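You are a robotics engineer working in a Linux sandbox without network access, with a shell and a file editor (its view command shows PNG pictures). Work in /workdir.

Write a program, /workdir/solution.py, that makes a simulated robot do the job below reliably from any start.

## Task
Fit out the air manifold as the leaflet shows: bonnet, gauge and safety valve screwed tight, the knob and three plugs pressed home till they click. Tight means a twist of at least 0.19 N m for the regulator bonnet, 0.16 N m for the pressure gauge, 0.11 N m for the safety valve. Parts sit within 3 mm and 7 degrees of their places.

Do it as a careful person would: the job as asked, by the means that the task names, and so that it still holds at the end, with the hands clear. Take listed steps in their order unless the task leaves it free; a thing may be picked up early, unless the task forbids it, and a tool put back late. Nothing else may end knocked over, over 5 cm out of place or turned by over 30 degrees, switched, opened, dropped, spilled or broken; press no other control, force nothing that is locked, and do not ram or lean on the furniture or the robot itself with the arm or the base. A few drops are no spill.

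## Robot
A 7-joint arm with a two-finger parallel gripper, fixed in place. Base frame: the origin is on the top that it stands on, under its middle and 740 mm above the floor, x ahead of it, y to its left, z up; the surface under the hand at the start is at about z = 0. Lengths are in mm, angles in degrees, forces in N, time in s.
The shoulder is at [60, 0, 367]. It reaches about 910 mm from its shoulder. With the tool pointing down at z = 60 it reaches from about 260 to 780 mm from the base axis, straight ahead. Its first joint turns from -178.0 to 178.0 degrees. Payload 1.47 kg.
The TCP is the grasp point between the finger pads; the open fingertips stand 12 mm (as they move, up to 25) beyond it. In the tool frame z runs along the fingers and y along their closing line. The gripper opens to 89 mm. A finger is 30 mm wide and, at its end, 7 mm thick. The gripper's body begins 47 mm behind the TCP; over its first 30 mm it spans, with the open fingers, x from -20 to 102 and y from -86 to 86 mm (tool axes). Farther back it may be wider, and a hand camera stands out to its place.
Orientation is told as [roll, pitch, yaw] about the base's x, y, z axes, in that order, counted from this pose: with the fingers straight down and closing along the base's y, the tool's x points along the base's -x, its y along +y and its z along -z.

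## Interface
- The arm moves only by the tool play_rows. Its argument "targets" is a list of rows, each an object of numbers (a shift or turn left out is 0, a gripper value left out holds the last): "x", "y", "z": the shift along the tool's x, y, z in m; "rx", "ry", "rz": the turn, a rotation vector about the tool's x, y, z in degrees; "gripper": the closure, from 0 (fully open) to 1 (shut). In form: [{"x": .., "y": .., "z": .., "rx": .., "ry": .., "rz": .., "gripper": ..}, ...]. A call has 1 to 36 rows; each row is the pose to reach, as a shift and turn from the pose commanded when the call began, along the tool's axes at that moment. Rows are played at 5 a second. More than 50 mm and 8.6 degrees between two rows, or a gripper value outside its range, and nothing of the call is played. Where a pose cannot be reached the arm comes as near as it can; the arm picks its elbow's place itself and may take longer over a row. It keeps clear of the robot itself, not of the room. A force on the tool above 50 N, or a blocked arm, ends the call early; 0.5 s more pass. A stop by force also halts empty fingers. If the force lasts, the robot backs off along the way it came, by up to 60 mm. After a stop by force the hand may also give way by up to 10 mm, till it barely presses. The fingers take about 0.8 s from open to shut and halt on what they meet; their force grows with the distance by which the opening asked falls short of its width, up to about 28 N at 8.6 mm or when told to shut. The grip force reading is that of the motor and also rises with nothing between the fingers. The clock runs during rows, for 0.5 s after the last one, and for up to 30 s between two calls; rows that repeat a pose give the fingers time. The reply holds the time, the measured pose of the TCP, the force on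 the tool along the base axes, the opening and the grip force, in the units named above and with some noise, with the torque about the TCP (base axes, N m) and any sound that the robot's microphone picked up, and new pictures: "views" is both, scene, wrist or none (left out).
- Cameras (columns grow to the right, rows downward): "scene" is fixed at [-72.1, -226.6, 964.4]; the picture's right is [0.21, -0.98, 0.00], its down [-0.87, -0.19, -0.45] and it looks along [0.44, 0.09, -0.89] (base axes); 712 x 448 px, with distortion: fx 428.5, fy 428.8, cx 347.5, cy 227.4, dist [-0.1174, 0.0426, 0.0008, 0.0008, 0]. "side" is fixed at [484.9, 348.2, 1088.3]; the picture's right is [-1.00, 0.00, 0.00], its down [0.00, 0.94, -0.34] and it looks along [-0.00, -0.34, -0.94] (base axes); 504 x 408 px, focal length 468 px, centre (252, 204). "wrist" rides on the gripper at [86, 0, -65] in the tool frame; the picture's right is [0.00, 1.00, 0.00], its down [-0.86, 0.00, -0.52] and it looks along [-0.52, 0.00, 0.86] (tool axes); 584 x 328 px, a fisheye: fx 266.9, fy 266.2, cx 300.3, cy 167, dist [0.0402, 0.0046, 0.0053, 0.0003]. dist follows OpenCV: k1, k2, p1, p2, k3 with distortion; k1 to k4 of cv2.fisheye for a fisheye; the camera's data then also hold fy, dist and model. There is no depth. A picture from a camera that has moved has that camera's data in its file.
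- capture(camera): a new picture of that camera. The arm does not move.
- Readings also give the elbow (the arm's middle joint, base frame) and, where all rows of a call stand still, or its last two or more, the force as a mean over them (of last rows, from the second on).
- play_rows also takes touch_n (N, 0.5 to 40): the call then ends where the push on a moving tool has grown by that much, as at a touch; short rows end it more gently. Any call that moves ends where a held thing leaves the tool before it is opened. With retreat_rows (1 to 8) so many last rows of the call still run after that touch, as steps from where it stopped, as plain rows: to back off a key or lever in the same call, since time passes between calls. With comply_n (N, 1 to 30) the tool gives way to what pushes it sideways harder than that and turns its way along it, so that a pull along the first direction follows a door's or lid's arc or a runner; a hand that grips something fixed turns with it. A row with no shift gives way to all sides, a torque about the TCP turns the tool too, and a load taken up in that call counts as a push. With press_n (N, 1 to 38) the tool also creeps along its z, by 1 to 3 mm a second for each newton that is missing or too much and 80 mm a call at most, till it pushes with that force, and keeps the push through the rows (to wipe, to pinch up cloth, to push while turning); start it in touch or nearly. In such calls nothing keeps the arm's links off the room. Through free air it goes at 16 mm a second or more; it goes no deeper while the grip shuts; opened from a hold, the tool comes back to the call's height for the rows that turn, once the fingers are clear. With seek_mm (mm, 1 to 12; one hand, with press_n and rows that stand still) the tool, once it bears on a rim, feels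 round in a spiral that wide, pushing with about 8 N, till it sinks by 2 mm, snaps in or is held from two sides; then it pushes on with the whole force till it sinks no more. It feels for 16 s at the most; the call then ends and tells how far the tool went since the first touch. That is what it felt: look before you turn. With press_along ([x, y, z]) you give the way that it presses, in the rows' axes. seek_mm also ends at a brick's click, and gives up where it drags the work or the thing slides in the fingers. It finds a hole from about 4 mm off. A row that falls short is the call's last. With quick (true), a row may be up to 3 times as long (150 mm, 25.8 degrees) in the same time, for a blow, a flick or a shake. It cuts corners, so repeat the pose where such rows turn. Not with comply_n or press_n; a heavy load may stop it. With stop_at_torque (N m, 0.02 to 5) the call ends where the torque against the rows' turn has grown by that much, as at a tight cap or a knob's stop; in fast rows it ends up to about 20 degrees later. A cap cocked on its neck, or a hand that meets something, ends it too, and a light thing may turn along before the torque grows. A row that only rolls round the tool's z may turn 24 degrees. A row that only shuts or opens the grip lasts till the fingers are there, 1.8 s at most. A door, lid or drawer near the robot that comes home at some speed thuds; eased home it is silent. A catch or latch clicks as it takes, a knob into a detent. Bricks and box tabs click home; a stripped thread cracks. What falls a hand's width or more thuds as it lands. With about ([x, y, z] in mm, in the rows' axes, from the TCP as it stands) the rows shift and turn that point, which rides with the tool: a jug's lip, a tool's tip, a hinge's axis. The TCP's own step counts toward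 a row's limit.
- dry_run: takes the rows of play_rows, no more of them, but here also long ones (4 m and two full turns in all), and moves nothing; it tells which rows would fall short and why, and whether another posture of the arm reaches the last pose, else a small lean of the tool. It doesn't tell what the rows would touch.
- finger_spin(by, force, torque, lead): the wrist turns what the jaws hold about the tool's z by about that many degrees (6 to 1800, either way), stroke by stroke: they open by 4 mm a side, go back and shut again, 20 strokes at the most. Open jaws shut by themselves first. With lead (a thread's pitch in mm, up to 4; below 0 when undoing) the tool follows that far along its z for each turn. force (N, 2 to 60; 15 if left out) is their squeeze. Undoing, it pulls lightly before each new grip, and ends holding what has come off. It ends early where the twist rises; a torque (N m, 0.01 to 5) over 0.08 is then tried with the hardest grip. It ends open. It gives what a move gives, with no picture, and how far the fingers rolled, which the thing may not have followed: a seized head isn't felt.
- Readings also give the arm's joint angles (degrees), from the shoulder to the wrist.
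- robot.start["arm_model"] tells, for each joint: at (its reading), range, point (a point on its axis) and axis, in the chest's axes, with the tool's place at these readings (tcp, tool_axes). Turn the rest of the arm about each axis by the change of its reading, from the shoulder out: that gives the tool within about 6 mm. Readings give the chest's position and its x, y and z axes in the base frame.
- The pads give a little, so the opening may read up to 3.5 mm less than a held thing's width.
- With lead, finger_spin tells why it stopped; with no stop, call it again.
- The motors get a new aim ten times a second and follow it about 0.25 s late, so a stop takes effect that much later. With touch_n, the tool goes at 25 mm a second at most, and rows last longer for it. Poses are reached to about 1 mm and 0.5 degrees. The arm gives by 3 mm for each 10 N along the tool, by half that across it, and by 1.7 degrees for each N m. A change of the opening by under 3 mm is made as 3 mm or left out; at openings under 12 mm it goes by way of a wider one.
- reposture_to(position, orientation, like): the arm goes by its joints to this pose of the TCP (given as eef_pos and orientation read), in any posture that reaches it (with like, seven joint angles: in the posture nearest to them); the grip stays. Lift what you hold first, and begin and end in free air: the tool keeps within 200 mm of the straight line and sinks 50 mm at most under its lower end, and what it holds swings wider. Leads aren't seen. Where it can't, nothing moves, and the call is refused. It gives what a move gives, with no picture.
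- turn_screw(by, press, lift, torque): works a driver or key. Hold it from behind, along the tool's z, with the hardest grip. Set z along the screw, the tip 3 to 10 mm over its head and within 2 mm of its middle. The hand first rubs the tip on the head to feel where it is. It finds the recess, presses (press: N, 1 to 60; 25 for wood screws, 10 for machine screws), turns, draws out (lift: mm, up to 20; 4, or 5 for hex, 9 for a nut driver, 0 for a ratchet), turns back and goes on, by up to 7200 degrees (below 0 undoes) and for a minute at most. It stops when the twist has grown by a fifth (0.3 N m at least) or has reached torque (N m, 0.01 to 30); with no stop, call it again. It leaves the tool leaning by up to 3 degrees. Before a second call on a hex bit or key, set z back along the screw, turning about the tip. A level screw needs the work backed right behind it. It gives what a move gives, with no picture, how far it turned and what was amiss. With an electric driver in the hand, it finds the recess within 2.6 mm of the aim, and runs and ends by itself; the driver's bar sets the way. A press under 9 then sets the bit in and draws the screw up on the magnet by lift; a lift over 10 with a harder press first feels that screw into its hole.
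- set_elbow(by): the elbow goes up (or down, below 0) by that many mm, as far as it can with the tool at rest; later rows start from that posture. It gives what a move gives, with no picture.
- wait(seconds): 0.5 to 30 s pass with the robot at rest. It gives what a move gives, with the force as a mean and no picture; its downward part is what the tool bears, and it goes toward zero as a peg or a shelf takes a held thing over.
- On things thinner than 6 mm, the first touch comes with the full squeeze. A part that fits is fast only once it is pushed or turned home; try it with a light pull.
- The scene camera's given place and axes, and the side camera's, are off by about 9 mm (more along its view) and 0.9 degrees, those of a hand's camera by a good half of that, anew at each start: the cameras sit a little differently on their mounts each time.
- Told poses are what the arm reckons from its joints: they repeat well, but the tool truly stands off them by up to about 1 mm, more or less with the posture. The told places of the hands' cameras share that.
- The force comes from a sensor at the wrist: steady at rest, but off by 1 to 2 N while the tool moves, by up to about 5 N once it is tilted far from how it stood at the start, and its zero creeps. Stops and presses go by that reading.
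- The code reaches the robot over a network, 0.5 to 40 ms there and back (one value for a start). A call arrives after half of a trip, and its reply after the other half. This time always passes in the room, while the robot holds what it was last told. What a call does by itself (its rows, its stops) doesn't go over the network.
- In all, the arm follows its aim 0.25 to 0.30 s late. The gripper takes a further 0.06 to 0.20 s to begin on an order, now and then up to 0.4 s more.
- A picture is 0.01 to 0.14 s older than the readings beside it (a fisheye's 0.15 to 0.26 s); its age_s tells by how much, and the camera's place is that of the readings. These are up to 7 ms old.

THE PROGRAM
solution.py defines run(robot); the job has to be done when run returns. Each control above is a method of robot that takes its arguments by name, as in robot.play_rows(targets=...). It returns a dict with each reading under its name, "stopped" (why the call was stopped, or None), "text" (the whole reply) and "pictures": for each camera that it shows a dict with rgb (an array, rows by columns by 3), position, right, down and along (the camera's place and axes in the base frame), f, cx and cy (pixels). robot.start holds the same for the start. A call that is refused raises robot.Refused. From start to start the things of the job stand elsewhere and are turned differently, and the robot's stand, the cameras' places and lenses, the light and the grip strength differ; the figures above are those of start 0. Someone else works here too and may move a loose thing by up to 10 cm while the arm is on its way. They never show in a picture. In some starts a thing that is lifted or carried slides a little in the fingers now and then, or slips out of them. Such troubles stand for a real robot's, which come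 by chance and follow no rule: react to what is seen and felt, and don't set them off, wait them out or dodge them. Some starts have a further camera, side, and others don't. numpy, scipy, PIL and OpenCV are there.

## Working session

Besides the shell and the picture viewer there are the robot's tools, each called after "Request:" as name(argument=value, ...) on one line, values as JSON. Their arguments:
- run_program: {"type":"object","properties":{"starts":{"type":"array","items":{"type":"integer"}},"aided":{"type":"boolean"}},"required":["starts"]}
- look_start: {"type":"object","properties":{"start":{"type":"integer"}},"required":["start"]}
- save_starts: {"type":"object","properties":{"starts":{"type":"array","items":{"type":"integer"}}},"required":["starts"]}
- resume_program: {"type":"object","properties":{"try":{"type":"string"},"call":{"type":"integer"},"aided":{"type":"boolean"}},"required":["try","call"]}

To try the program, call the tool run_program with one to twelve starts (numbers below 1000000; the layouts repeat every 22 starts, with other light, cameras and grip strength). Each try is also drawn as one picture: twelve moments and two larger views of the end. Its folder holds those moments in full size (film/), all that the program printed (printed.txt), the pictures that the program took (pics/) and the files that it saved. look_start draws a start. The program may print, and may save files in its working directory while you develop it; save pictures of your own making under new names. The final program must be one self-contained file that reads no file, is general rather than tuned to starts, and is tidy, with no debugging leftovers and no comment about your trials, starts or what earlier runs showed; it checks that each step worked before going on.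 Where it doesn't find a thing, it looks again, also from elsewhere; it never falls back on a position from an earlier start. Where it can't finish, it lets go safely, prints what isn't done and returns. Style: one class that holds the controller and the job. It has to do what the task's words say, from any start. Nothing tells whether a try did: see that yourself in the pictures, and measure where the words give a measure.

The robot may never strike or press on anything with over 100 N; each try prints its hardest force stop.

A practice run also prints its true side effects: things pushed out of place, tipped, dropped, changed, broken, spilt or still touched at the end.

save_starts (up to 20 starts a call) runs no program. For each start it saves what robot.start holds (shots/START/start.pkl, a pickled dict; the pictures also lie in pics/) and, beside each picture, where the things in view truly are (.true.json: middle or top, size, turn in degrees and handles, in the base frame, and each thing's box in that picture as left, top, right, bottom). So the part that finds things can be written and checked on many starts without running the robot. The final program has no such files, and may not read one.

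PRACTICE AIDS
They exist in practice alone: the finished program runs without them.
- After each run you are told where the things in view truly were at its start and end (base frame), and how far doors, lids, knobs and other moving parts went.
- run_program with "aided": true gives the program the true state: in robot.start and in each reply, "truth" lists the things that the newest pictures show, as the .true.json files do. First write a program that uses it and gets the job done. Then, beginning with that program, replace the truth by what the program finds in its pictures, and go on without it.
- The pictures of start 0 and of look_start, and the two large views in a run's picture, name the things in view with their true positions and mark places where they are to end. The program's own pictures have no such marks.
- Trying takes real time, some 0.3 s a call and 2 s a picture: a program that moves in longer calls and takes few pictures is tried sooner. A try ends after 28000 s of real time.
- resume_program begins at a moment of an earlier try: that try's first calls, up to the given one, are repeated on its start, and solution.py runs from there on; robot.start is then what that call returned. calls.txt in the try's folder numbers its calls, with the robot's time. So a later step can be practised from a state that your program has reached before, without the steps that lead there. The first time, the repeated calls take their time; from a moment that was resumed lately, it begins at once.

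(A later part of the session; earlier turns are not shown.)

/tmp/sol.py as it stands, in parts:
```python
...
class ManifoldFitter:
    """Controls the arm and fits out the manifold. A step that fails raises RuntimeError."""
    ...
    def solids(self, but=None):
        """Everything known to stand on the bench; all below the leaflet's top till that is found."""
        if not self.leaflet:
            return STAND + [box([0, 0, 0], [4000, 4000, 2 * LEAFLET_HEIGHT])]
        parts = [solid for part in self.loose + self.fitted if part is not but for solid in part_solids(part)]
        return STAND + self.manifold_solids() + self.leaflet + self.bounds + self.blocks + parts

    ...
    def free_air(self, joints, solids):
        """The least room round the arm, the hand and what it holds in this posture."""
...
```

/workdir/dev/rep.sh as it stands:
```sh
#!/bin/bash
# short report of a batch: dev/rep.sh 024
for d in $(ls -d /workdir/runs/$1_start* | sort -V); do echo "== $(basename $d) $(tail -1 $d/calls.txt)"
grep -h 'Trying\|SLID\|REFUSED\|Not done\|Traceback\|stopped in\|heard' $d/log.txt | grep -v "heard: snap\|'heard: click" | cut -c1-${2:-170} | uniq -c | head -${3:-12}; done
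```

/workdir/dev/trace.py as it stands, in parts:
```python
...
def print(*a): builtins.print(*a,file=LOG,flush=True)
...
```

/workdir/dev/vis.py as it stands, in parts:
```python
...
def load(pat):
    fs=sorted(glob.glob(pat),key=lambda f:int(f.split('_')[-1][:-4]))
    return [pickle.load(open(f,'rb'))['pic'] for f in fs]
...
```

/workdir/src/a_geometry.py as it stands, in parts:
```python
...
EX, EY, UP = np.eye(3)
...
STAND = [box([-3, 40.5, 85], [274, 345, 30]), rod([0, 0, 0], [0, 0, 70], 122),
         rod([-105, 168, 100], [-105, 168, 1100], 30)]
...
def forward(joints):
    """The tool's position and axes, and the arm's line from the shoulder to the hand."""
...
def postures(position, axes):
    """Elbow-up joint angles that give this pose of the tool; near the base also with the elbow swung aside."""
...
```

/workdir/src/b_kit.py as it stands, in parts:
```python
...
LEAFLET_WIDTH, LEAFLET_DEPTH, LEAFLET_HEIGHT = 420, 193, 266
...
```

```bash
cd /workdir; cat src/e_scene.py src/f_plan.py
```

```text
    # ------------------------------------------------------------------------------ the bench

    def find_leaflet(self):
        """Finds the leaflet from above; the bench behind it and beyond the kit is kept out of."""
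        for x, y in [(0, 150), (250, 150), (122, -150), (0, -150), (250, -150), (122, 200)]:
            self.look(self.at(x, y, 0), 430, spin=self.yaw + 90)
            if len(self.views) > 3 and self.place_leaflet():
                return
        raise RuntimeError("the leaflet was not found")

    def place_leaflet(self):
        places = [(*self.at(x, side * y, 0)[:2], self.yaw + side * 90 + skew) for side in (1, -1)
                  for x in range(-100, 401, 25) for y in range(200, 281, 20) for skew in (-10, -5, 0, 5, 10)]
        place, score = fit_leaflet(self.views, places)
        if score < 2200:
            return False
        face, axes = leaflet_face(*place), turn(UP, self.yaw)
        back = box(face[:3] + heading(place[2]) * LEAFLET_DEPTH * 0.6, [LEAFLET_DEPTH * 0.6, LEAFLET_WIDTH, LEAFLET_HEIGHT],
                   turn(UP, place[2]))
        self.leaflet = [face + np.r_[0, 0, 0, 6, 4, 4, np.zeros(10)], back]
        self.side = np.sign(heading(place[2]) @ axes[:, 1])
        self.bounds = [box(self.at(0, self.side * (KIT_Y[1] + 500), 0), [3000, 1000, 2 * LEAFLET_HEIGHT + 20], axes),
                       box(self.at(0, self.side * (KIT_Y[1] + 605), 0), [3000, 1000, 3000], axes),
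                       box(self.at(KIT_X[0] - 500, 0, 0), [1000, 3000, 3000], axes),
                       box(self.at(KIT_X[1] + 600, 0, 0), [1000, 3000, 240], axes)]
        return True

    def in_kit_area(self, point):
        x, y, _ = (point - self.origin) @ turn(UP, self.yaw)
        under_leaflet = clearance(np.linspace(point, point + LEAFLET_HEIGHT * UP, 30), self.leaflet).min() < 4
        return KIT_X[0] < x < KIT_X[1] and KIT_Y[0] < self.side * y < KIT_Y[1] and not under_leaflet

    def cleared(self, view):
        """The view without the things that are not loose parts."""
        body, *rest = self.manifold_solids()
        ports = [rod(self.at(x, 0, 30), self.at(x, 0, BODY_TOP), 8) for x in (GAUGE_PORT, VALVE_PORT)]
        top = box(self.at(BODY_MIDDLE, 0, BODY_TOP), [BODY_LENGTH - 8, BODY_WIDTH - 8, 0.1], turn(UP, self.yaw))
        on_top = shadow_of(view, [top]) & (cv2.dilate(view.paints["blue"], np.ones((3, 3))) < 0)
        fixed = rest + ports + self.leaflet[:1] + [solid for part in self.fitted for solid in part_solids(part)]
        footprints = [block * np.r_[1, 1, 0, 1, 1, 0.01, np.ones(10)] for block in self.blocks]
        return without(view, shadow_of(view, fixed, 2) | shadow_of(view, [body], 2) & ~on_top,
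                       shadow_of(view, self.blocks, 1) & ~shadow_of(view, footprints))

    def scan(self, view):
        """Brings the list of loose parts up to date with what a view shows."""
        view = rest = self.cleared(view)
        self.loose = [part for part in self.loose if sight(view, part) < 0.9 * part.sight
                      and (sight(view, part) < 0.25 or match(view, part) > 0.2)]
        for part in self.loose:
            rest = without(rest, shadow_of(view, part_solids(part), 3))
        for paint, (smallest, kinds) in TELLTALES.items():
            tried = []
            while True:
                spots = [spot for spot in patches(rest, paint, smallest) if self.in_kit_area(spot)
                         and np.linalg.norm(spot - view.origin) < 520 and unit(view.origin - spot)[2] > 0.5
                         and all(np.linalg.norm(spot - other) > 5 for other in tried)]
                if not spots:
                    break
                tried.append(spots[0])
                part = fit_resting(dict.fromkeys(kinds, 1), [rest], spots[0])
                part.sight = sight(view, part)
                if part.match > 0.3 and part.sight > 0.03:
                    self.loose.append(part)
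                    rest = without(rest, shadow_of(view, part_solids(part), 2))

    def look_over(self, spots, distance, done=lambda: False):
        """Looks at one spot after another, where it can, till it is done; returns the views."""
        views = []
        for spot in spots:
            if done():
                break
            view = self.look(spot, distance, spin=self.yaw + 90)
            if view:
                views.append(view)
                if self.blocks:
                    self.scan(view)
        return views

    def survey(self):
        """Looks over the whole kit to find the blocks and the loose parts."""
        self.blocks, before = [], self.views[-11:]
        spots = [(380, 120), (90, 120), (-200, 120), (-200, -120), (90, -120), (330, -120)]
        views = self.look_over([self.at(x, self.side * y, 0) for x, y in spots], 330)
        self.blocks = fit_blocks(before + views, self.at(BODY_MIDDLE, 0, 0))
        for view in before[::2] + views:
            self.scan(view)
        self.views = []

    def all_known(self, kind, but):
        """Whether all parts of a kind are accounted for without this one."""
        known = [part for part in self.loose + self.fitted if part.kind == kind and part is not but]
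        return len(known) >= sum(kind == step for step, _ in STEPS)

    def search(self, kind, near):
        """Looks again, at doubtful parts and from elsewhere, till parts of a kind are known; returns them."""
        def found():
            return [part for part in self.loose if part.kind == kind]

        self.look_over([near * [1, 1, 0]], 300, found)
        for part in list(self.loose):
            if not found() and paint_of(part.kind) == paint_of(kind) and (part.match < 0.55 or self.all_known(part.kind, part)):
                self.inspect(part)
        spots = [self.at(x, self.side * y, 0) for x in range(-330, 500, 160) for y in (-170, 0, 190)]
        self.look_over(sorted(spots, key=lambda spot: np.linalg.norm(spot - near)), 300, found)
        return found()

    def part_near(self, guess):
        """The loose part that has taken the place of a guess, if there is one."""
        parts = [part for part in self.loose if paint_of(part.kind) == paint_of(guess.kind)
                 and np.linalg.norm(part.middle - guess.middle) < 30]
        return min(parts, key=lambda part: np.linalg.norm(part.middle - guess.middle), default=None)

    def alone(self, view, part):
        """The view with evidence for no other part than this one."""
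        others = [solid for other in self.loose if other is not part for solid in part_solids(other)]
        return without(self.cleared(view), shadow_of(view, others))

    def inspect(self, guess):
        """Looks at a part from two sides; returns it with its kind and pose fixed, or None if it is gone."""
        views, part = [], guess
        way = bearing(guess.axis) if guess.kind == "knob" and abs(guess.axis[2]) < 0.5 else self.yaw
        way += 180 * ((self.position - guess.middle) @ heading(way) < 0)
        for side in (0, 180, 90, -90):
            view = self.look(part.middle, 210, 27, way + side)
            if view:
                part.sight = np.inf if match(self.alone(view, part), part) > 0.6 else 0
                self.scan(view)
                if self.part_near(part):
                    views, part = views + [view], self.part_near(part)
            if len(views) == 2 or (side and not views):
                break
        if len(views) < 2:
            self.loose = [other for other in self.loose if other is not part]
            return None
        views = [self.alone(view, part) for view in views]
        kinds = {kind: 0.85 if self.all_known(kind, but=part) else 1 for kind in TELLTALES[paint_of(part.kind)][1]}
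        spot = on_level(views[-1], project(views[-1], bulk_of(part)), 15)
        at_rest, free = fit_resting(kinds, views, spot), fit_freely(kinds, views, spot)
        best = free if free.score > 1.2 * at_rest.score else at_rest
        if best.axis[2] > 0.985:
            best.axis = UP
        if best.kind == "knob" and bore_shown(views, best, 1) > bore_shown(views, best, -1):
            best.axis = -best.axis
        best.sight, best.views = 1.0, views
        self.loose = [other for other in self.loose if other is not part and np.linalg.norm(other.middle - best.middle) > 10]
        if best.match > 0.3:
            self.loose.append(best)
            return best
        return None

    def find(self, kind, near):
        """A loose part of this kind, looked at closely."""
        for _ in range(5):
            guesses = self.search(kind, near)
            if not guesses:
                break
            guess = min(guesses, key=lambda part: np.linalg.norm(part.middle - near) - 500 * min(part.match, 0.6)
                        + 300 * sum(np.linalg.norm(part.middle - middle) < 10 for middle, _ in self.bad_grips))
            part, near = self.inspect(guess), guess.middle
            if part and part.kind == kind:
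                return part
        raise RuntimeError(f"the {kind} was not found")

    # ------------------------------------------------------------------------------ planning

    def approach(self, grip, middle, axes, solids, lift=None):
        """How the hand can come to hold a part here and leave again, straight up if lift is given."""
        position = middle - axes @ grip.held.middle
        here = postures(position, axes)
        if not here:
            return None
        rooms, ample = [], 2.5 if lift else 6
        for slack in (14, 9, 5):
            points, on_finger = closing_points(grip.width, slack)
            points, margins = position + points @ axes.T, np.where(on_finger, 0, 5) + bool(lift)
            if (points[:, 2] - 1.6 * margins).min() < 1:
                return None
            gap = (clearance(points, solids, 12) - margins).min()
            rooms.append((min(gap, slack / 2, ample), slack, points, margins))
            if gap > min(slack / 2 - 2, ample) or gap < -slack / 2:
                break
        room, slack, points, margins = max(rooms, key=lambda entry: entry[0])
        if room < 1.2:
            return None
        carried = position + np.vstack([shape for shape, _ in part_shapes(grip.held)]) @ axes.T
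        snug = clearance(carried, solids, 2).min() - 0.7
        for way in [UP] if lift else [UP, unit(UP - axes[:, 2]), -axes[:, 2]]:
            length = lift or 60
            if any((clearance(points + way * part * length, solids, 9) - margins).min() < min(room, 3) - 0.3
                   or (not lift and clearance(carried + way * part * length, solids, 2).min() < snug)
                   for part in (0.15, 0.35, 0.65, 1)):
                continue
            options = [(self.strain(joints) + self.strain(low) + 0.1 * self.effort(joints), joints, low)
                       for joints in postures(position + way * length, axes) for low in here
                       if np.abs(joints - low).max() < 35]
            for cost, joints, low in sorted(options, key=lambda option: option[0]):
                if min(arm_gap(low, points[::7], solids), arm_gap(joints, points[::7] + way * length, solids)) > 8:
                    return Record(position=position, axes=axes, way=way * length, joints=joints,
                                  opening=grip.width + slack, cost=cost + 8 * (ample - room))
        return None

    def free_spots(self, part, solids):
        """A few spots, within easy reach, where there is room to set a part down."""
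        spots = np.array([self.at(x, self.side * y, 0) for x in range(-330, 460, 20) for y in range(-230, 200, 20)])
        room = np.minimum(clearance(spots + 15 * UP, solids, 150), clearance(spots + 80 * UP, solids, 150))
        costs = np.abs(np.linalg.norm(spots, axis=1) - 470) / 6 + np.linalg.norm(spots - part.middle, axis=1) / 40 \
            + (150 - room) / 3 + np.where(room < 45, np.inf, 0)
        chosen = []
        while len(chosen) < 4 and np.isfinite(costs.min()):
            chosen.append((spots[costs.argmin()], costs.min()))
            costs[np.linalg.norm(spots - chosen[-1][0], axis=1) < 70] = np.inf
        return chosen

    def fit_for_standing(self, part, solids):
        """Whether a lying part can be taken with a grip that lets it be stood up."""
        axes = tool_axes(bearing(part.axis) + 180, 50)
        start, end, radius, _ = SECTIONS[part.kind][HOLDS[part.kind][0]]
        grip = Record(held=part_at(part.kind, pad_spot(-axes[2], min(part.middle[2] - 3, 7), 2 * radius), axes.T @ part.axis),
                      width=2 * radius)
        reach = self.approach(grip, along(part, end), axes, solids)
        return reach is not None and reach.cost < 50

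    def drop_for(self, grip, goal, solids):
        """The best way to bring a held part to one of a goal's spots."""
        options = []
        for pitched in pitches_for(grip, goal.rise):
            points = goal.spots[0][0] + (closing_points(grip.width, 9)[0] - grip.held.middle) @ pitched.T
            fall = max(0, 1.3 - points[:, 2].min())
            if fall > (5 if goal.rise < 45 else 0) or (goal.core and clearance(points, goal.core, 3).min() < 2.2):
                continue
            for (middle, cost), spin in itertools.product(goal.spots, range(0, 360, 15 if goal.lift else 30)):
                middle, cost = middle + fall * UP, cost + 8 * fall
                axes = turn(UP, spin) @ pitched
                options += [(cost + self.strain(joints) + 0.1 * self.effort(joints), middle, axes)
                            for joints in sorted(postures(middle - axes @ grip.held.middle, axes), key=self.strain)[:1]]
        found = []
        for cost, middle, axes in sorted(options, key=lambda option: option[0])[:40]:
            drop = self.approach(grip, middle, axes, solids, goal.lift)
            placed = part_at(grip.held.kind, middle, axes @ grip.held.axis)
            if drop and (goal.rise > 45 or self.fit_for_standing(placed, solids)):
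                drop.part, drop.final, drop.cost = placed, goal.lift is not None, drop.cost + cost
                found.append(drop)
                if len(found) > 3:
                    break
        return min(found, key=lambda drop: drop.cost, default=None)

    def goals_for(self, part, place, solids):
        """Where a part may go, best first: into its place if one is given, upright on the bench, or lying there."""
        goals, spots = [], self.free_spots(part, solids)
        if place is not None:
            entered = FEET[part.kind][1]
            core = [rod(place, place + BODY_TOP * UP, BODY_WIDTH / 2)] + \
                [solid for solid in solids if solid[6] and np.linalg.norm((solid[:3] - place)[:2]) < 3]
            goals.append(Record(rise=90, spots=[(place + UP * (entered + length_of(part.kind) / 2), 0)], core=core,
                                lift=max(50, max(solid[2] + solid[5] for solid in core) - entered + 25),
                                slant=62 if part.kind in SLENDER else 0))
        for rise in [90] * (part.kind not in SLENDER) + [min(RESTS[part.kind], key=abs)]:
            if spots:
                goals.append(Record(rise=rise, lift=None, slant=180, core=None,
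                                    spots=[(resting(part.kind, spot, 0, rise).middle, cost) for spot, cost in spots]))
        return goals

    def plan(self, part, place, patience):
        """A grip for a part, the way to take it, and the way to put it in its place or down again."""
        solids = self.solids(but=part)
        grips = [*grips_across(part), *grips_lengthwise(part)]
        for grip, (middle, axes) in itertools.product(grips, self.bad_grips):
            grip.cost += 50 * (np.linalg.norm(part.middle - middle) < 10 and np.trace(axes.T @ grip.axes) > 2.92)
        grips.sort(key=lambda grip: grip.cost)
        picks, best = {}, (np.inf, None)
        for rank, goal in enumerate(self.goals_for(part, place, solids)):
            drops = {}
            for index, grip in enumerate(grips):
                key = (grip.width, *np.round(np.r_[grip.held.middle, 50 * grip.held.axis]))
                if grip.cost + rank * patience > best[0] - 15:
                    break
                if abs(grip.slant or 0) > goal.slant or not pitches_for(grip, goal.rise) or not drops.get(key, True):
                    continue
                if index not in picks:
                    picks[index] = self.approach(grip, part.middle, grip.axes, solids)
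                if picks[index] and key not in drops:
                    drops[key] = clear_of_hand(grip) and self.drop_for(grip, goal, solids)
                if picks[index] and drops[key]:
                    cost = rank * patience + grip.cost + picks[index].cost + drops[key].cost
                    best = min(best, (cost, (grip, picks[index], drops[key])), key=lambda entry: entry[0])
                    if sum(map(bool, drops.values())) > 11:
                        break
        if not best[1]:
            raise RuntimeError(f"no grip fits the {part.kind}")
        return best[1]

    def upright_postures(self, position, lift, opening, solids):
        """The hand pointing down so far above a position, turned in steps: (joints, room round the hand down there)."""
        points = hand_points(round(opening))[0]
        options = [joints for yaw in (0, 120, 240) for joints in postures(position + lift * UP, tool_axes(yaw))
                   if arm_gap(joints, position[None], solids) > 20]
        if not options:
            raise RuntimeError("the manifold is out of reach")
        arm = min(options, key=lambda joints: self.strain(np.r_[joints[:6], 0]))[:6]
        turned = [np.r_[arm, last] for last in range(-165, 166, 5)]
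        hands = [position + points @ forward(joints)[1].T for joints in turned]
        return [(joints, min(clearance(hand, solids, 15).min(), arm_gap(joints, hand[::7] + lift * UP, solids)))
                for joints, hand in zip(turned, hands)]
```

```bash
cd /workdir; cat src/g_hands.py src/h_job.py
```

```text
    # ------------------------------------------------------------------------------ handling

    def arrive(self, joints, opening=None):
        """Travels to the posture from which the hand goes down."""
        if opening is not None and self.opening > opening - 4:
            self.grip(opening and opening + 6)
        route = self.route_to(joints)
        if not route:
            raise RuntimeError("there is no way there")
        self.travel(route)
        if opening:
            self.grip(opening)
        self.way_out = self.position

    def leave(self):
        """Goes back to where the hand came down from."""
        if self.way_out is not None:
            self.move(self.way_out, step=10)
        self.way_out = None

    def sink(self, position, force=3, step=1.5):
        """Goes gently towards a position till it bears on something; tells whether it does."""
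        for _ in range(8):
            start = self.position
            if self.feel(position, force, step):
                if np.linalg.norm(self.position - start) < 1.5:
                    return True
            elif np.linalg.norm(self.position - position) < 0.1:
                break
        return False

    def last_look(self, part):
        """The shift and turn that a picture from just above adds to a part's pose."""
        view = self.alone(self.snap(), part)
        if match(view, part) < -0.3:
            raise RuntimeError(f"the {part.kind} is no longer there")
        fits = []
        for views in ([view], part.views + [view]):
            score = scorer(views, part.middle, reach_of([part.kind]))
            fits.append(climb(lambda v: score(part_shapes(part_at(part.kind, part.middle + [*v[:2], 0], turn(UP, v[2]) @ part.axis))),
                              np.zeros(3), [1, 1, 3])[0])
        if np.linalg.norm(fits[0][:2]) > 5 and match(view, part) < 0.7 * part.match:
            raise RuntimeError(f"the {part.kind} has moved")
        return np.r_[fits[1][:2], 0], turn(UP, fits[1][2] * (abs(part.axis[2]) < 0.9))

    def take(self, part, grip, pick):
        """Picks up a loose part."""
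        self.bad_grips.append((part.middle, grip.axes))
        self.arrive(pick.joints, pick.opening)
        shift, swing = self.last_look(part)
        position = part.middle + shift + swing @ (pick.position - part.middle)
        self.move(position + pick.way * 0.9, swing @ pick.axes)
        if self.feel(position + pick.way * 0.15, 6) or self.feel(position, 4, 2):
            if np.linalg.norm(self.position - position) > 3:
                raise RuntimeError(f"the fingers met something beside the {part.kind}")
            self.move(self.position + 0.7 * UP)
        self.grip(0)
        if not (5 if grip.slant is None else grip.width - 2.5) < self.opening < grip.width + 2:
            raise RuntimeError(f"the fingers closed on {self.opening} mm, which is not the {part.kind}")
        self.loose = [other for other in self.loose if other is not part]
        self.hold, self.way_out = grip, self.position + pick.way
        self.way_back = Record(**vars(pick), part=part)
        self.leave()
        self.check_hold()
        self.bad_grips.pop()

    def check_hold(self):
        if self.opening < 5:
            kind, self.hold = self.hold.held.kind, None
            raise RuntimeError(f"the {kind} has slipped out")

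    def let_go(self, drop):
        self.grip(drop.opening)
        self.hold = None
        self.leave()

    def put_down(self, drop):
        """Sets the held part down on the bench."""
        self.arrive(drop.joints)
        self.check_hold()
        if not self.feel(drop.position + 8 * unit(drop.way), 4):
            self.sink(drop.position - 4 * UP)
        if self.position[2] - drop.position[2] > 15:
            raise RuntimeError("something is in the way on the bench")
        self.let_go(drop)
        drop.part.sight, drop.part.match = 0.5, 1.0
        self.loose.append(drop.part)

    def put_in(self, drop):
        """Feels the held part into its place and lets go."""
        kind = drop.part.kind
        depth = FEET[kind][0] - FEET[kind][1]
        self.arrive(drop.joints)
        self.check_hold()
        self.feel(drop.position + (depth + 4) * UP, 3, 4)
        offsets, heights = [5 * heading(self.yaw)] * (kind in ("gauge", "valve")) + PROBES, []
        for offset in offsets:
            heights.append(self.probe(drop.position + offset, depth, kind))
            if heights[-1] < max(heights) - 0.65 * depth or (depth > 5 and heights[-1] < 0.3 * depth):
                break
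            if len(heights) > 7 and min(heights) < np.median(heights) - 0.45 * depth:
                self.probe(drop.position + offsets[np.argmin(heights)], depth, kind)
                break
        else:
            raise RuntimeError(f"the {kind} does not go in")
        self.way_out = self.position + drop.way
        self.let_go(drop)

    def probe(self, position, depth, kind):
        """Lifts the held part clear of its place and tries it at a position; returns how far above that it stops."""
        lifted = self.position + max(2, position[2] + depth + 3 - self.position[2]) * UP
        if np.linalg.norm((position - lifted)[:2]) > 0.1:
            self.play([(lifted, self.axes)] * 2 + [(np.r_[position[:2], lifted[2]], self.axes)])
        if not self.sink(position - 7 * UP):
            raise RuntimeError(f"the {kind} finds nothing to rest on")
        if self.measured[0][2] > position[2] + depth + 8:
            raise RuntimeError(f"something is in the {kind}'s place")
        if kind == "plug":
            self.feel(self.position - 14 * UP, 10, 1.5)
        return self.measured[0][2] - position[2]

    # ------------------------------------------------------------------------------ fastening

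    def touch_top(self, part):
        """Touches a fitted part with the shut fingertips; returns how far it stands above its home."""
        position = along(part, length_of(part.kind)) + fingertip(0) * UP
        options = self.upright_postures(position, 40, 0, self.solids(but=part))
        self.arrive(min(options, key=lambda option: self.effort(option[0]) - 40 * min(option[1], 8))[0], 0)
        if not self.feel(position + (FEET[part.kind][1] - FEET[part.kind][2] + 3) * UP, 3, 4):
            self.sink(position - 6 * UP)
        return self.measured[0][2] - position[2]

    def press(self, part):
        """Presses the part under the shut fingertips; tells whether it has clicked home."""
        start = self.position
        self.play([(start, self.axes)] * 15, press_n=PUSH)
        clicked = any(sound in self.reply["text"].partition("heard")[2] for sound in ("snap", "click"))
        self.position = self.measured[0] - ARM_GIVE * PUSH * UP
        self.move(start + 4 * UP, step=5)
        self.position = self.measured[0]
        self.sink(start - 15 * UP)
        excess = self.measured[0][2] - fingertip(0) - along(part, length_of(part.kind))[2]
        return -2.5 < excess < (2.5 if clicked or part.kind == "plug" else 0.6)

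    def twist(self, angle, step=20, lead=PITCH, **options):
        """Turns the hand clockwise, following a thread; returns how far it turned and whether it was stopped."""
        start, axes = self.position, self.axes
        angles = np.linspace(0, angle, int(np.ceil(abs(angle) / step)) + 1)[1:]
        rows = [{"rz": float(part), "z": float(lead * part / 360000)} for part in angles]
        stopped = self.send(rows, start - lead * angle / 360 * UP, axes @ turn(UP, angle), **options)
        if stopped and "torque" not in stopped:
            raise RuntimeError(stopped)
        if stopped:
            angle = (bearing(axes[:, 0]) - bearing(self.axes[:, 0]) + 10) % 360 - 10
            self.position, self.axes = start - lead * angle / 360 * UP, axes @ turn(UP, angle)
        return angle, bool(stopped)

    def torque(self, count=3):
        """The twist on the tool against a clockwise turn, as the mean of a few readings."""
        return np.mean([self.read(self.robot.wait(seconds=0.5))["ft_torque"][2] for _ in range(count)])

    def screw(self, part, excess):
        """Screws in a part that stands so far above its home, stroke by stroke; returns the last twist."""
        start, end, radius, _ = SECTIONS[part.kind][HOLDS[part.kind][0]]
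        opening, wanted = 2 * radius + 10, 1.5 * TIGHT[part.kind]
        lowest = along(part, max(start + 4, end - 24)) + fingertip(2 * radius) * UP
        options = self.upright_postures(lowest, length_of(part.kind) - start + 25, opening, self.solids(but=part))
        runs = itertools.groupby(options, lambda option: option[1] > 3.5)
        arc = max(([joints for joints, _ in run] for free, run in runs if free), key=len, default=[])[:55]
        if len(arc) < 5:
            raise RuntimeError(f"there is no room to turn the {part.kind}")
        span, needed = arc[-1][6] - arc[0][6], max(0, excess) / PITCH * 360
        self.arrive(arc[0], opening)
        if self.feel(lowest + max(0, excess) * UP, 5):
            raise RuntimeError(f"the fingers met something beside the {part.kind}")
        zero, stroke, seated, twists = self.torque(), None, False, [0]
        while needed > -720 and twists[-1] < wanted and len(twists) < 60:
            if stroke is None:
                self.grip(0)
                if abs(self.opening - 2 * radius) > 4:
                    raise RuntimeError(f"the {part.kind} is not between the fingers")
                stroke = 0
            if seated:
                angle = self.twist(4)[0]
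                twists.append(self.torque(3 if twists[-1] > wanted / 2 else 1) - zero)
                seated = len(twists) < 5 or max(twists[-4:]) > 0.06
            elif needed > 270:
                angle, seated = self.twist(min(span - stroke, needed - 240), stop_at_torque=0.09)
            else:
                angle, seated = self.twist(span - stroke, 8, stop_at_torque=0.07)
            needed, stroke = needed - angle, stroke + angle
            if span - stroke < 4 and twists[-1] < wanted:
                self.grip(opening)
                self.twist(-stroke, lead=0)
                self.move(lowest + max(0, needed) / 360 * PITCH * UP)
                stroke = None
        self.grip(opening)
        return max(twists[-8:])

    # ------------------------------------------------------------------------------ the job

    def carry(self, part, x, patience=100):
        """Takes a part and puts it in its place, or down on the bench where it needs a new grip."""
        grip, pick, drop = self.plan(part, self.at(x, 0, 0), patience)
        self.take(part, grip, pick)
        if not drop.final:
            return self.put_down(drop)
        try:
            self.put_in(drop)
        finally:
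            self.fitted.append(standing(part.kind, self.at(x, 0, FEET[part.kind][2])))

    def bring(self, kind, x):
        """Finds a part and gets it into its place."""
        for count in range(1, 7):
            self.carry(self.find(kind, self.position), x, 100 * count)
            if len(self.fitted) > self.done:
                return
        raise RuntimeError(f"the {kind} could not be stood up")

    def secure(self, part):
        """Checks by touch that the part which was put in last is in its place, and makes it fast."""
        missed, entered, home = FEET[part.kind]
        excess = self.touch_top(part)
        if not -2.5 < excess < entered - home + min(3, 0.6 * (missed - entered)):
            self.leave()
            self.fitted.pop()
            if abs(home + excess - missed) < 4:
                self.carry(standing(part.kind, along(part, excess)), STEPS[self.done][1])
            raise RuntimeError(f"the {part.kind} was not in its place")
        if part.kind in PRESSED and not (self.press(part) or self.press(part)):
            raise RuntimeError(f"the {part.kind} does not click home")
        self.leave()
        if part.kind in TIGHT:
            twist = self.screw(part, excess)
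            self.leave()
            if twist < 1.15 * TIGHT[part.kind] or abs(self.touch_top(part)) > 1.5:
                raise RuntimeError(f"the {part.kind} is not screwed tight")
            self.leave()
        self.done += 1

    def clear_manifold(self):
        """Moves parts away that could not be taken once others are fitted beside them."""
        for guess in list(self.loose):
            x, y, _ = (guess.middle - self.origin) @ turn(UP, self.yaw)
            last = max(index for index, (kind, _) in enumerate(STEPS) if kind == guess.kind)
            nearer = guess.middle + 2.5 * unit(self.at(np.clip(x, 0, FITTINGS[-1]), 0, guess.middle[2]) - guess.middle)
            if last and -90 < x < 330 and abs(y) < 90 and self.hemmed_in(guess, nearer, last):
                for _ in range(3):
                    try:
                        part = self.find(guess.kind, guess.middle)
                        grip, pick, drop = self.plan(part, None, 100)
                        self.take(part, grip, pick)
                        self.put_down(drop)
                        break
                    except RuntimeError as trouble:
                        self.recover(trouble)

    def hemmed_in(self, part, middle, index):
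        """Whether a part with its middle here could not go straight to its place after the steps before this one."""
        self.fitted = [standing(kind, self.at(x, 0, FEET[kind][2])) for kind, x in STEPS[:index]]
        seen, part.middle = part.middle, middle
        try:
            return not self.plan(part, self.at(STEPS[index][1], 0, 0), 100)[2].final
        except RuntimeError:
            return True
        finally:
            self.fitted, part.middle = [], seen

    def free_hand(self):
        """Gets the hand clear and empty after a step has failed."""
        if self.opening < 5:
            self.hold = None
        elif not self.hold and self.reply["grip_force"] > 8:
            self.grip(self.opening + 9)
        self.leave()
        if self.hold:
            held, solids = self.hold.held, self.solids()
            part = part_at(held.kind, self.position + self.axes @ held.middle, self.axes @ held.axis)
            drops = (self.drop_for(self.hold, goal, solids) for goal in self.goals_for(part, None, solids))
            self.put_down(next(filter(None, drops), None) or self.way_back)

    def recover(self, trouble):
        """Frees the hand; the top of an open stack is to be checked again."""
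        print(f"Trying again: {trouble}.")
        for _ in range(3):
            with contextlib.suppress(RuntimeError):
                self.free_hand()
                break
        self.done = min(self.done, len(self.fitted))
        if 0 < self.done == len(self.fitted) <= len(STACKED):
            self.done -= 1

    def prepare(self):
        self.find_manifold()
        self.find_leaflet()
        self.calibrate()
        self.survey()
        self.clear_manifold()

    def assemble(self):
        """Works through the leaflet's steps, trying each one again where it fails."""
        failures = [0] * len(STEPS)
        while self.done < len(STEPS):
            step = self.done
            try:
                if step < len(self.fitted):
                    self.secure(self.fitted[step])
                else:
                    if failures[step] % 3 == 2:
                        self.survey()
                    self.bring(*STEPS[step])
            except RuntimeError as trouble:
                self.recover(trouble)
                failures[step] += 1
                if failures[step] > 8:
                    raise

    def run(self):
        try:
            self.prepare()
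            self.assemble()
            print("Done: the manifold is fitted out.")
        except RuntimeError as trouble:
            print(f"Not done: {', '.join(kind for kind, _ in STEPS[self.done:])} ({trouble}).")
        with contextlib.suppress(RuntimeError):
            if self.hold:
                self.feel(self.position * [1, 1, 0], 4, 10)
                self.grip(self.opening + 12)
            self.move(self.position + 60 * UP)


def run(robot):
    ManifoldFitter(robot).run()
```

```bash
cd /workdir; cat dev/trace.py dev/state.py; cat runs/028_start57/log.txt | cut -c1-250 | head; cat runs/028_start65/log.txt | cut -c1-250| head; cat runs/028_start57/calls.txt; dev/rep.sh 028 150 8
```

```text
# ---- dev tracing
import pickle, builtins, traceback, time as _t
LOG=open('log.txt','w'); np.set_printoptions(precision=1,suppress=True,linewidth=250)
def print(*a): builtins.print(*a,file=LOG,flush=True)
def _slim(v): return {k:x for k,x in vars(v).items() if k not in('tones','hidden','paints')}
def _fmt(x):
    if isinstance(x,Record):
        if hasattr(x,'kind'): return f"<{x.kind} {x.middle} ax{np.round(x.axis*100).astype(int)} m{getattr(x,'match',0):.2f}>"
        if hasattr(x,'slant'): return f"<grip sl{x.slant} w{x.width} c{x.cost:.0f} tipH{(np.array([0,0,fingertip(x.width)])-along(x.held,0))@x.held.axis:.0f}>"
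        if hasattr(x,'way'): return f"<{'final' if getattr(x,'final',0) else 'at'} {x.position} q{x.joints.round().astype(int)} op{x.opening} c{x.cost:.0f}>"
        return '<rec>'
    if isinstance(x,(tuple,list)): return '('+' '.join(map(_fmt,x))+')'
    if isinstance(x,float): return f'{x:.2f}'
    if isinstance(x,np.ndarray) and x.ndim>1: return 'R'
    return str(x)
class Spy:
    def __init__(s,r): s.r=r; s.n=0; s.start=r.start; s.Refused=r.Refused; s.truth=r.start.get('truth'); s.t=0
    def __getattr__(s,k):
        def f(**a):
            try: o=getattr(s.r,k)(**a)
            except s.Refused as e: print('   REFUSED',k,e); raise
            s.n+=1; s.t=o.get('time_s',s.t)
            if s.t>LIMIT: raise TimeoutError('LIMIT')
            if k=='capture': s.truth=o.get('truth')
            txt=o['text']; heard=[l for l in txt.split('\n') if 'heard' in l]
            if heard or (o.get('stopped') and 'as much as was asked' not in o['stopped'] and 'amount asked' not in o['stopped']): print(f'   #{s.n} {k}',o.get('stopped'),heard,o.get('force'))
            return o
        return f
STATES={}; RESUME=None; FIRST=0; LIMIT=2200
def _state(f):
    st={k:v for k,v in vars(f).items() if k in('origin','yaw','mount_error','told_mount','side','leaflet','bounds','blocks')}
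    for n in('loose','fitted'): st[n]=[{k:x for k,x in vars(p).items() if k!='views'} for p in getattr(f,n)]
    return pickle.loads(pickle.dumps(st))
class Dev(ManifoldFitter):
    def bring(s,kind,x):
        STATES.setdefault(STEPS.index((kind,x)),(s.robot.n,_state(s))); return super().bring(kind,x)
    def snap(s):
        v=super().snap(); v.truth=s.robot.truth; v.call=s.robot.n; v.held=s.hold and vars(s.hold.held)
        with open('views.pkl','ab') as o: pickle.dump(_slim(v),o)
        if s.blocks: pickle.dump(_state(s),open('state.pkl','wb'))
        return v
    def twist(s,*a,**k):
        r=super().twist(*a,**k)
        if r[0]>0: LOG.write('%.0f%s '%(r[0],'!'*r[1]))
        return r
    def torque(s,*a):
        r=super().torque(*a); LOG.write('T%.2f '%r); return r
    def true(s,kind,p):
        T=[t for t in s.robot.truth or [] if t['name'].endswith(kind)]
        if T: t=min(T,key=lambda t:np.linalg.norm(t['centre']-p)); return f"TRUE {t['centre']} d{p-t['centre']} tilt {t['tilt']}"
        return ''
    def inspect(s,g):
        p=super().inspect(g)
        if p and s.robot.truth is not None: LOG.write(s.true(p.kind,p.middle)+' ')
        return p
    def check_hold(s):
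        super().check_hold()
        if s.robot.truth is not None:
            v=s.snap(); h=s.hold.held; p=s.measured[0]+s.measured[1]@h.middle
            T=[t for t in s.robot.truth if t['name'].endswith(h.kind)]; et=np.degrees(np.arccos(np.clip((s.measured[1]@h.axis)[2],-1,1)))
            t=min(T,key=lambda t:np.linalg.norm(t['centre']-p)) if T else None
            if not t or np.linalg.norm(t['centre']-p)>2 or abs(t['tilt']-et)>2.5: print('    SLID w',s.opening,s.true(h.kind,p),'expect tilt %.0f'%et,'tool',(t['centre']-p)@s.measured[1] if t else '')
    def probe(s,p,d,k):
        r=super().probe(p,d,k); LOG.write('p%.1f '%r); return r
    def sink(s,p,*a):
        r=super().sink(p,*a)
        if s.hold and s.hold.held.kind=='plug': LOG.write('s%.1f/'%(s.measured[0][2]-p[2]-7))
        return r
    def prepare(s):
        super().prepare()
        s.fitted=[standing(k,s.at(x,0,FEET[k][2])) for k,x in STEPS[:FIRST]]; s.done=FIRST
def _wrap(name):
    g=getattr(Dev,name)
    def f(s,*a,**k):
        n=s.robot.n
        try: r=g(s,*a,**k)
        except Exception as e: print(f'#{n} t{s.robot.t:.0f} {name}{_fmt(a)} RAISED {e!r}'); raise
        print(f'#{n}-{s.robot.n} t{s.robot.t:.0f} {name}{_fmt(a) if name not in("take","put_in","put_down","last_look") else ""} -> {_fmt(r)}'); return r
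    setattr(Dev,name,f)
for _n in 'find_manifold find_leaflet calibrate survey inspect plan last_look take put_down put_in touch_top press screw bring secure hemmed_in'.split(): _wrap(_n)
def run(robot):
    spy=Spy(robot)
    if RESUME: spy.start={**robot.start,'pictures':spy.capture(camera='wrist')['pictures']}
    f=Dev(spy)
    try:
        if RESUME:
            import base64,zlib
            step,st=pickle.loads(zlib.decompress(base64.b64decode(RESUME))); vars(f).update(st)
            f.loose,f.fitted=[[Record(**p) for p in st[n]] for n in('loose','fitted')]
            f.prepare=lambda:None; f.done=step
            if 'experiment' in globals(): experiment(f)
            else: f.run()
        else: f.run()
    except Exception: print(traceback.format_exc())
    finally:
        st=_state(f); pickle.dump(STATES,open('steps.pkl','wb'))
        pickle.dump(st,open('state.pkl','wb'))
        LOG.close(); builtins.print(''.join([l for l in open('log.txt') if l.startswith(('Not','Done')) or 'Error' in l and 'RAISED' not in l][-2:]),f'calls {f.robot.n} t {f.robot.t} cpu {_t.process_time():.0f} MB {__import__("resource").getrusage(0).ru_maxrss//1000}')
import sys,pickle,glob,os
sys.path.insert(0,'/workdir/dev')
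from fake import *
def state(run):
    s=pickle.load(open(f'/workdir/runs/{run}/state.pkl','rb')); f=ManifoldFitter.__new__(ManifoldFitter)
    vars(f).update(s); f.loose=[Record(**p) for p in s['loose']]; f.fitted=[Record(**p) for p in s.get('fitted',[])]; f.hold=None; f.bad_grips=[]; f.opening=89.
    f.views=[Record(**v) for v in s.get('views',[])]
    if not f.views:
        o=open(f'/workdir/runs/{run}/views.pkl','rb')
        while o.peek(): f.views.append(Record(**pickle.load(o)))
        for v in f.views: f.aim(v,f.mount_error)
    return f
def ready(v):
    v.hidden=hidden_pixels(v,4); v.paints=paints(v); return v
#0 t2 find_manifold() RAISED RuntimeError('the manifold was not found')
Not done: poppet, piston, spring, seat, bonnet, knob, gauge, valve, plug, plug, plug (the manifold was not found).
#0 t2 find_manifold() RAISED RuntimeError('the manifold was not found')
Not done: poppet, piston, spring, seat, bonnet, knob, gauge, valve, plug, plug, plug (the manifold was not found).
1 1.6 s play_rows
2 3.6 s play_rows
== 028_start46 921 1334.1 s play_rows
      1     SLID w 23.5 TRUE [525.0, -109.0, 138.0] d[-1.  -0.4  2.4] tilt 0 expect tilt 0 tool [-0.8 -0.7  2.4]
      1     SLID w 38.0 TRUE [616.0, 80.0, 104.0] d[-1.8 -0.4 -2.2] tilt 1 expect tilt 0 tool [ 2.2 -1.7 -0.6]
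      4 Trying again: there is no way there.
== 028_start50 569 764.0 s play_rows
      1 Trying again: the held thing left the tool; the commanded pose is now the measured one.
      1 Trying again: the piston was not in its place.
      2 Trying again: the piston has moved.
      1 Trying again: the fingers closed on 31.2 mm, which is not the piston.
      1 Trying again: the piston has moved.
      1     SLID w 25.6 TRUE [401.0, 382.0, 74.0] d[-0.9 -0.  -1.2] tilt 90 expect tilt 0 tool [-0.9  0.  -1.2]
      1     SLID w 25.6 TRUE [210.0, 475.0, 110.0] d[-0.4  0.6 -0.7] tilt 90 expect tilt 0 tool [-0.7  0.3 -0.7]
      1 Trying again: the piston does not go in.
== 028_start56 911 1275.4 s play_rows
      1 Trying again: the plug is no longer there.
      1 #857 t1200 press(<plug [367.8 212.1  64.7] ax[  0   0 100] m0.00>) RAISED RuntimeError('stopped in row 2: the force on the tool passed its limit at 50
      1 #851 t1200 secure(<plug [367.8 212.1  64.7] ax[  0   0 100] m0.00>) RAISED RuntimeError('stopped in row 2: the force on the tool passed its limit at 5
      1 Trying again: stopped in row 2: the force on the tool passed its limit at 50 N (the readings are from after the stop); the commanded pose is now the m
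== 028_start57 2 3.6 s play_rows
      1 Not done: poppet, piston, spring, seat, bonnet, knob, gauge, valve, plug, plug, plug (the manifold was not found).
== 028_start58 891 1279.4 s play_rows
      1 Trying again: there is no way there.
== 028_start59 903 1269.3 s play_rows
      1     SLID w 37.2 TRUE [728.0, 345.0, 81.0] d[0.7 2.4 0.7] tilt 95 expect tilt 95 tool [ 2.5 -0.1 -0.9]
      1     SLID w 37.2 TRUE [492.0, 350.0, 105.0] d[-0.7 -0.1 -2.7] tilt 0 expect tilt 0 tool [ 2.6 -0.4 -0.9]
      1 Trying again: the fingers closed on 0.0 mm, which is not the knob.
== 028_start60 1030 1474.6 s play_rows
      1     SLID w 17.6 TRUE [370.0, 199.0, 68.0] d[-9.3 13.9  1.2] tilt 89 expect tilt 90 tool [16.5  2.3  1.2]
      1     SLID w 17.6 TRUE [232.0, 284.0, 68.0] d[-1.6 16.6  0.6] tilt 89 expect tilt 90 tool [16.6  2.   0.7]
      1 Trying again: the seat is no longer there.
      1     SLID w 38.1 TRUE [341.0, 386.0, 70.0] d[2.1 0.3 0.3] tilt 0 expect tilt 0 tool [-2.1  0.3  0.3]
      3    REFUSED reposture_to it found no way there; nothing moved
      3 Trying again: there is no way there.
      1    REFUSED reposture_to it found no way there; nothing moved
== 028_start61 898 1273.8 s play_rows
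      3    REFUSED reposture_to it found no way there; nothing moved
      1 Trying again: the held thing left the tool; the commanded pose is now the measured one.
      1 Trying again: there is no way there.
== 028_start62 873 1277.3 s play_rows
      1     SLID w 23.5 TRUE [722.0, 473.0, 69.0] d[-1.7 -1.3 -0.6] tilt 1 expect tilt 0 tool [ 2.  -0.8  0.5]
      6    REFUSED reposture_to it found no way there; nothing moved
      1     SLID w 18.0 TRUE [304.0, 220.0, 120.0] d[-0.6 -1.5  0.6] tilt 3 expect tilt 0 tool [-0.1  1.5  0.8]
== 028_start63 1077 1504.0 s play_rows
      1     SLID w 37.2 TRUE [520.0, 362.0, 149.0] d[ 0.8  1.6 16.9] tilt 4 expect tilt 0 tool [ 0.1  1.8 16.9]
      1 Trying again: something is in the bonnet's place.
      1     SLID w 37.2 TRUE [379.0, 547.0, 85.0] d[ 0.   0.9 17.1] tilt 3 expect tilt 0 tool [-0.   0.8 17.1]
      1     SLID w 37.2 TRUE [379.0, 547.0, 85.0] d[ 0.   0.5 16.9] tilt 2 expect tilt 0 tool [-0.   0.4 16.9]
      1     SLID w 37.2 TRUE [378.0, 547.0, 84.0] d[ 1.   0.4 17.9] tilt 1 expect tilt 0 tool [-1.   0.3 17.9]
      1 Trying again: the bonnet was not in its place.
      1    #375 reposture_to the held thing left the tool; the commanded pose is now the measured one ['heard: thud'] [-6.4, 3.6, -2.8]
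      1 Trying again: the arm fell short.
== 028_start64 926 1277.6 s play_rows
      1 Trying again: the fingers closed on 0.0 mm, which is not the spring.
      3    REFUSED reposture_to it found no way there; nothing moved
      1     SLID w 22.8 TRUE [229.0, 412.0, 72.0] d[ 2.7  0.4 -0. ] tilt 95 expect tilt 94 tool [-2.6  0.4  0.7]
== 028_start65 2 3.8 s play_rows
      1 Not done: poppet, piston, spring, seat, bonnet, knob, gauge, valve, plug, plug, plug (the manifold was not found).
```

Request:
save_starts(starts=[57,65])

```text
shots/57: start.pkl, pics/000_scene.true.json, pics/000_wrist.true.json, pics/000_side.true.json
shots/65: start.pkl, pics/000_scene.true.json, pics/000_wrist.true.json, pics/000_side.true.json
```

```bash
cd /workdir; cat dev/fake.py; ls shots | tr '\n' ' '
```

```text
from data import *
def fake(D):
    f=ManifoldFitter.__new__(ManifoldFitter)
    f.origin,f.yaw,f.mount_error,f.told_mount=D.origin,D.yaw,D.mount_error,D.told_mount
    f.leaflet,f.bounds,f.blocks,f.loose,f.fitted=[],[],[],[],[]; f.hold=None; f.bad_grips=[]; f.opening=89.
    f.views=[v for v in D.views if v.tag in('find','high')]
    assert f.place_leaflet()
    f.blocks=fit_blocks([v for v in D.views if v.tag in('find','high','calib','survey')],f.at(122,0,0))
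    return f
def world(S):
    W=pickle.load(open(f'/tmp/world{S}.pkl','rb')); f=ManifoldFitter.__new__(ManifoldFitter)
    vars(f).update(W); f.loose=[Record(**p) for p in W['loose']]; f.fitted=[]; f.hold=None; f.bad_grips=[]; f.opening=89.; f.views=[]
    return f
def crop(v,c,parts=(),half=40,k=3,paint=False):
    px=project(v,np.array(c,float)); s=v.focal[0]/np.linalg.norm(c-v.origin); z=k/s
    M=np.c_[np.eye(2)*z,half*k-px*z]
    im=cv2.warpAffine(paintpic(v) if paint else v.rgb[...,::-1].copy(),M,(2*half*k,)*2,flags=cv2.INTER_CUBIC)
    for p in parts:
        for pts,_ in part_shapes(p):
            cv2.polylines(im,[cv2.convexHull(np.int32((project(v,pts)*z+M[:,2])*16))],True,(255,255,0),1,cv2.LINE_AA,4)
    return im
0 1 10 11 12 13 14 15 16 17 18 19 2 20 21 22 23 24 25 3 4 44 45 5 57 6 65 7 8 9 
```

```bash
cd /workdir; head -30 dev/data.py; cat > /tmp/a1.py <<'E'
import sys,pickle
sys.path.insert(0,'/workdir/dev')
from state import *
class R: pass
for S in (57,65,13,21):
    r=R(); r.start=pickle.load(open(f'/workdir/shots/{S}/start.pkl','rb'))
    f=ManifoldFitter(r)
    print(S,f.position,f.joints, forward(f.joints)[0])
    pos=f.position+UP*max(10,LEAFLET_HEIGHT+70-f.position[2])
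    P=postures(pos,f.axes); print(np.round(P))
    print(f.free_air(f.joints,STAND), f.free_air(f.joints,f.solids()))
    print(forward(f.joints)[2].round())
E
python3 /tmp/a1.py
```

```text
import sys,glob,pickle,time; sys.path.insert(0,'/workdir')
import numpy as np
np.set_printoptions(precision=2,suppress=True,linewidth=200)
import glob as _g
SRC=''.join(open(f).read() for f in sorted(_g.glob('/workdir/src/*.py')))
open('/tmp/sol.py','w').write(SRC); sys.path.insert(0,'/tmp')
from sol import *
FILES={int(f.split('start')[1].split('/')[0]):f for f in glob.glob('/workdir/runs/01[456]_start*/data.pkl')}
STARTS=sorted(FILES,key=lambda s:s%22)
def dataset(S,tags=None):
    D=Record(**pickle.load(open(FILES[S],'rb'))); D.views=[Record(**v) for v in D.views]
    if tags: D.views=[v for v in D.views if tags(v.tag)]
    for v in D.views: v.hidden=hidden_pixels(v,4); v.paints=paints(v)
    for t in D.truth: t['kind']=t['name'].split()[-1]; t['c']=np.array(t['centre'])
    return D
def at(D,x,y,z): return D.origin+turn(UP,D.yaw)@np.array([x,y,z],float)
def rectify(v,c,half,k,img=None):
    g=level_grid(c,half,1/k,c[2])[::-1]; uv=project(v,g).astype(np.float32)
    return cv2.remap(v.rgb[...,::-1].copy() if img is None else img,uv[...,0],uv[...,1],cv2.INTER_LINEAR)
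def sheet(ims,n,f='/tmp/o.png'):
    ims=list(ims)
    while len(ims)%n: ims.append(ims[0]*0)
    cv2.imwrite(f,np.vstack([np.hstack(ims[i:i+n]) for i in range(0,len(ims),n)]))

PC=dict(yellow=(0,220,255),red=(0,0,255),green=(0,200,0),blue=(255,0,0),light=(255,255,255),dark=(255,0,255),brown=(0,90,160))
def paintpic(v):
    im=np.zeros(v.rgb.shape,np.float32)
    for k,c in PC.items(): im+=np.clip(v.paints[k],0,1)[...,None]*c
    im[v.hidden]=60
    return im.clip(0,255).astype(np.uint8)
57 [463.  -10.2 307.6] [  87.    60.7 -111.   127.6   54.7   87.1  134.7] [463.   -10.08 307.23]
[]
30.0 29.147099547299263
[[ 60.   0. 367.]
 [ 73. 255. 510.]
 [122. 243. 527.]
 [229. 226. 567.]
 [409.  44. 554.]
 [463. -10. 554.]
 [463. -10. 457.]]
65 [432.7 -11.5 305.7] [ -98.4   57.5  114.9  133.8  -50.4   83.4 -139.6] [432.82 -12.07 305.63]
[]
30.0 27.588884743890446
[[  60.    0.  367.]
 [  24. -244.  524.]
 [  73. -240.  543.]
 [ 181. -226.  582.]
 [ 375.  -61.  553.]
 [ 433.  -12.  553.]
 [ 433.  -12.  456.]]
13 [ 324.  -286.3  318.5] [-53.3 -14.7   5.6 133.6   1.5  61.1 131.2] [ 323.96 -286.72  318.65]
[[-47. -16.   0. 132.  -0.  64. 133.]]
30.0 30.0
[[  60.    0.  367.]
 [  16.   60.  650.]
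 [  50.   22.  664.]
 [ 126.  -61.  690.]
 [ 274. -230.  566.]
 [ 324. -287.  566.]
 [ 324. -287.  469.]]
21 [355.1 387.1 276.1] [  47.     6.4    5.9  118.    -0.8   55.7 -126.7] [354.88 387.39 276.01]
[[  53.    3.    0.  112.   -0.   65. -127.]]
30.0 -2.0421516563062028
[[ 60.   0. 367.]
 [ 82.  24. 658.]
 [114.  66. 652.]
 [183. 157. 668.]
 [310. 327. 523.]
 [355. 388. 523.]
 [355. 388. 426.]]
```

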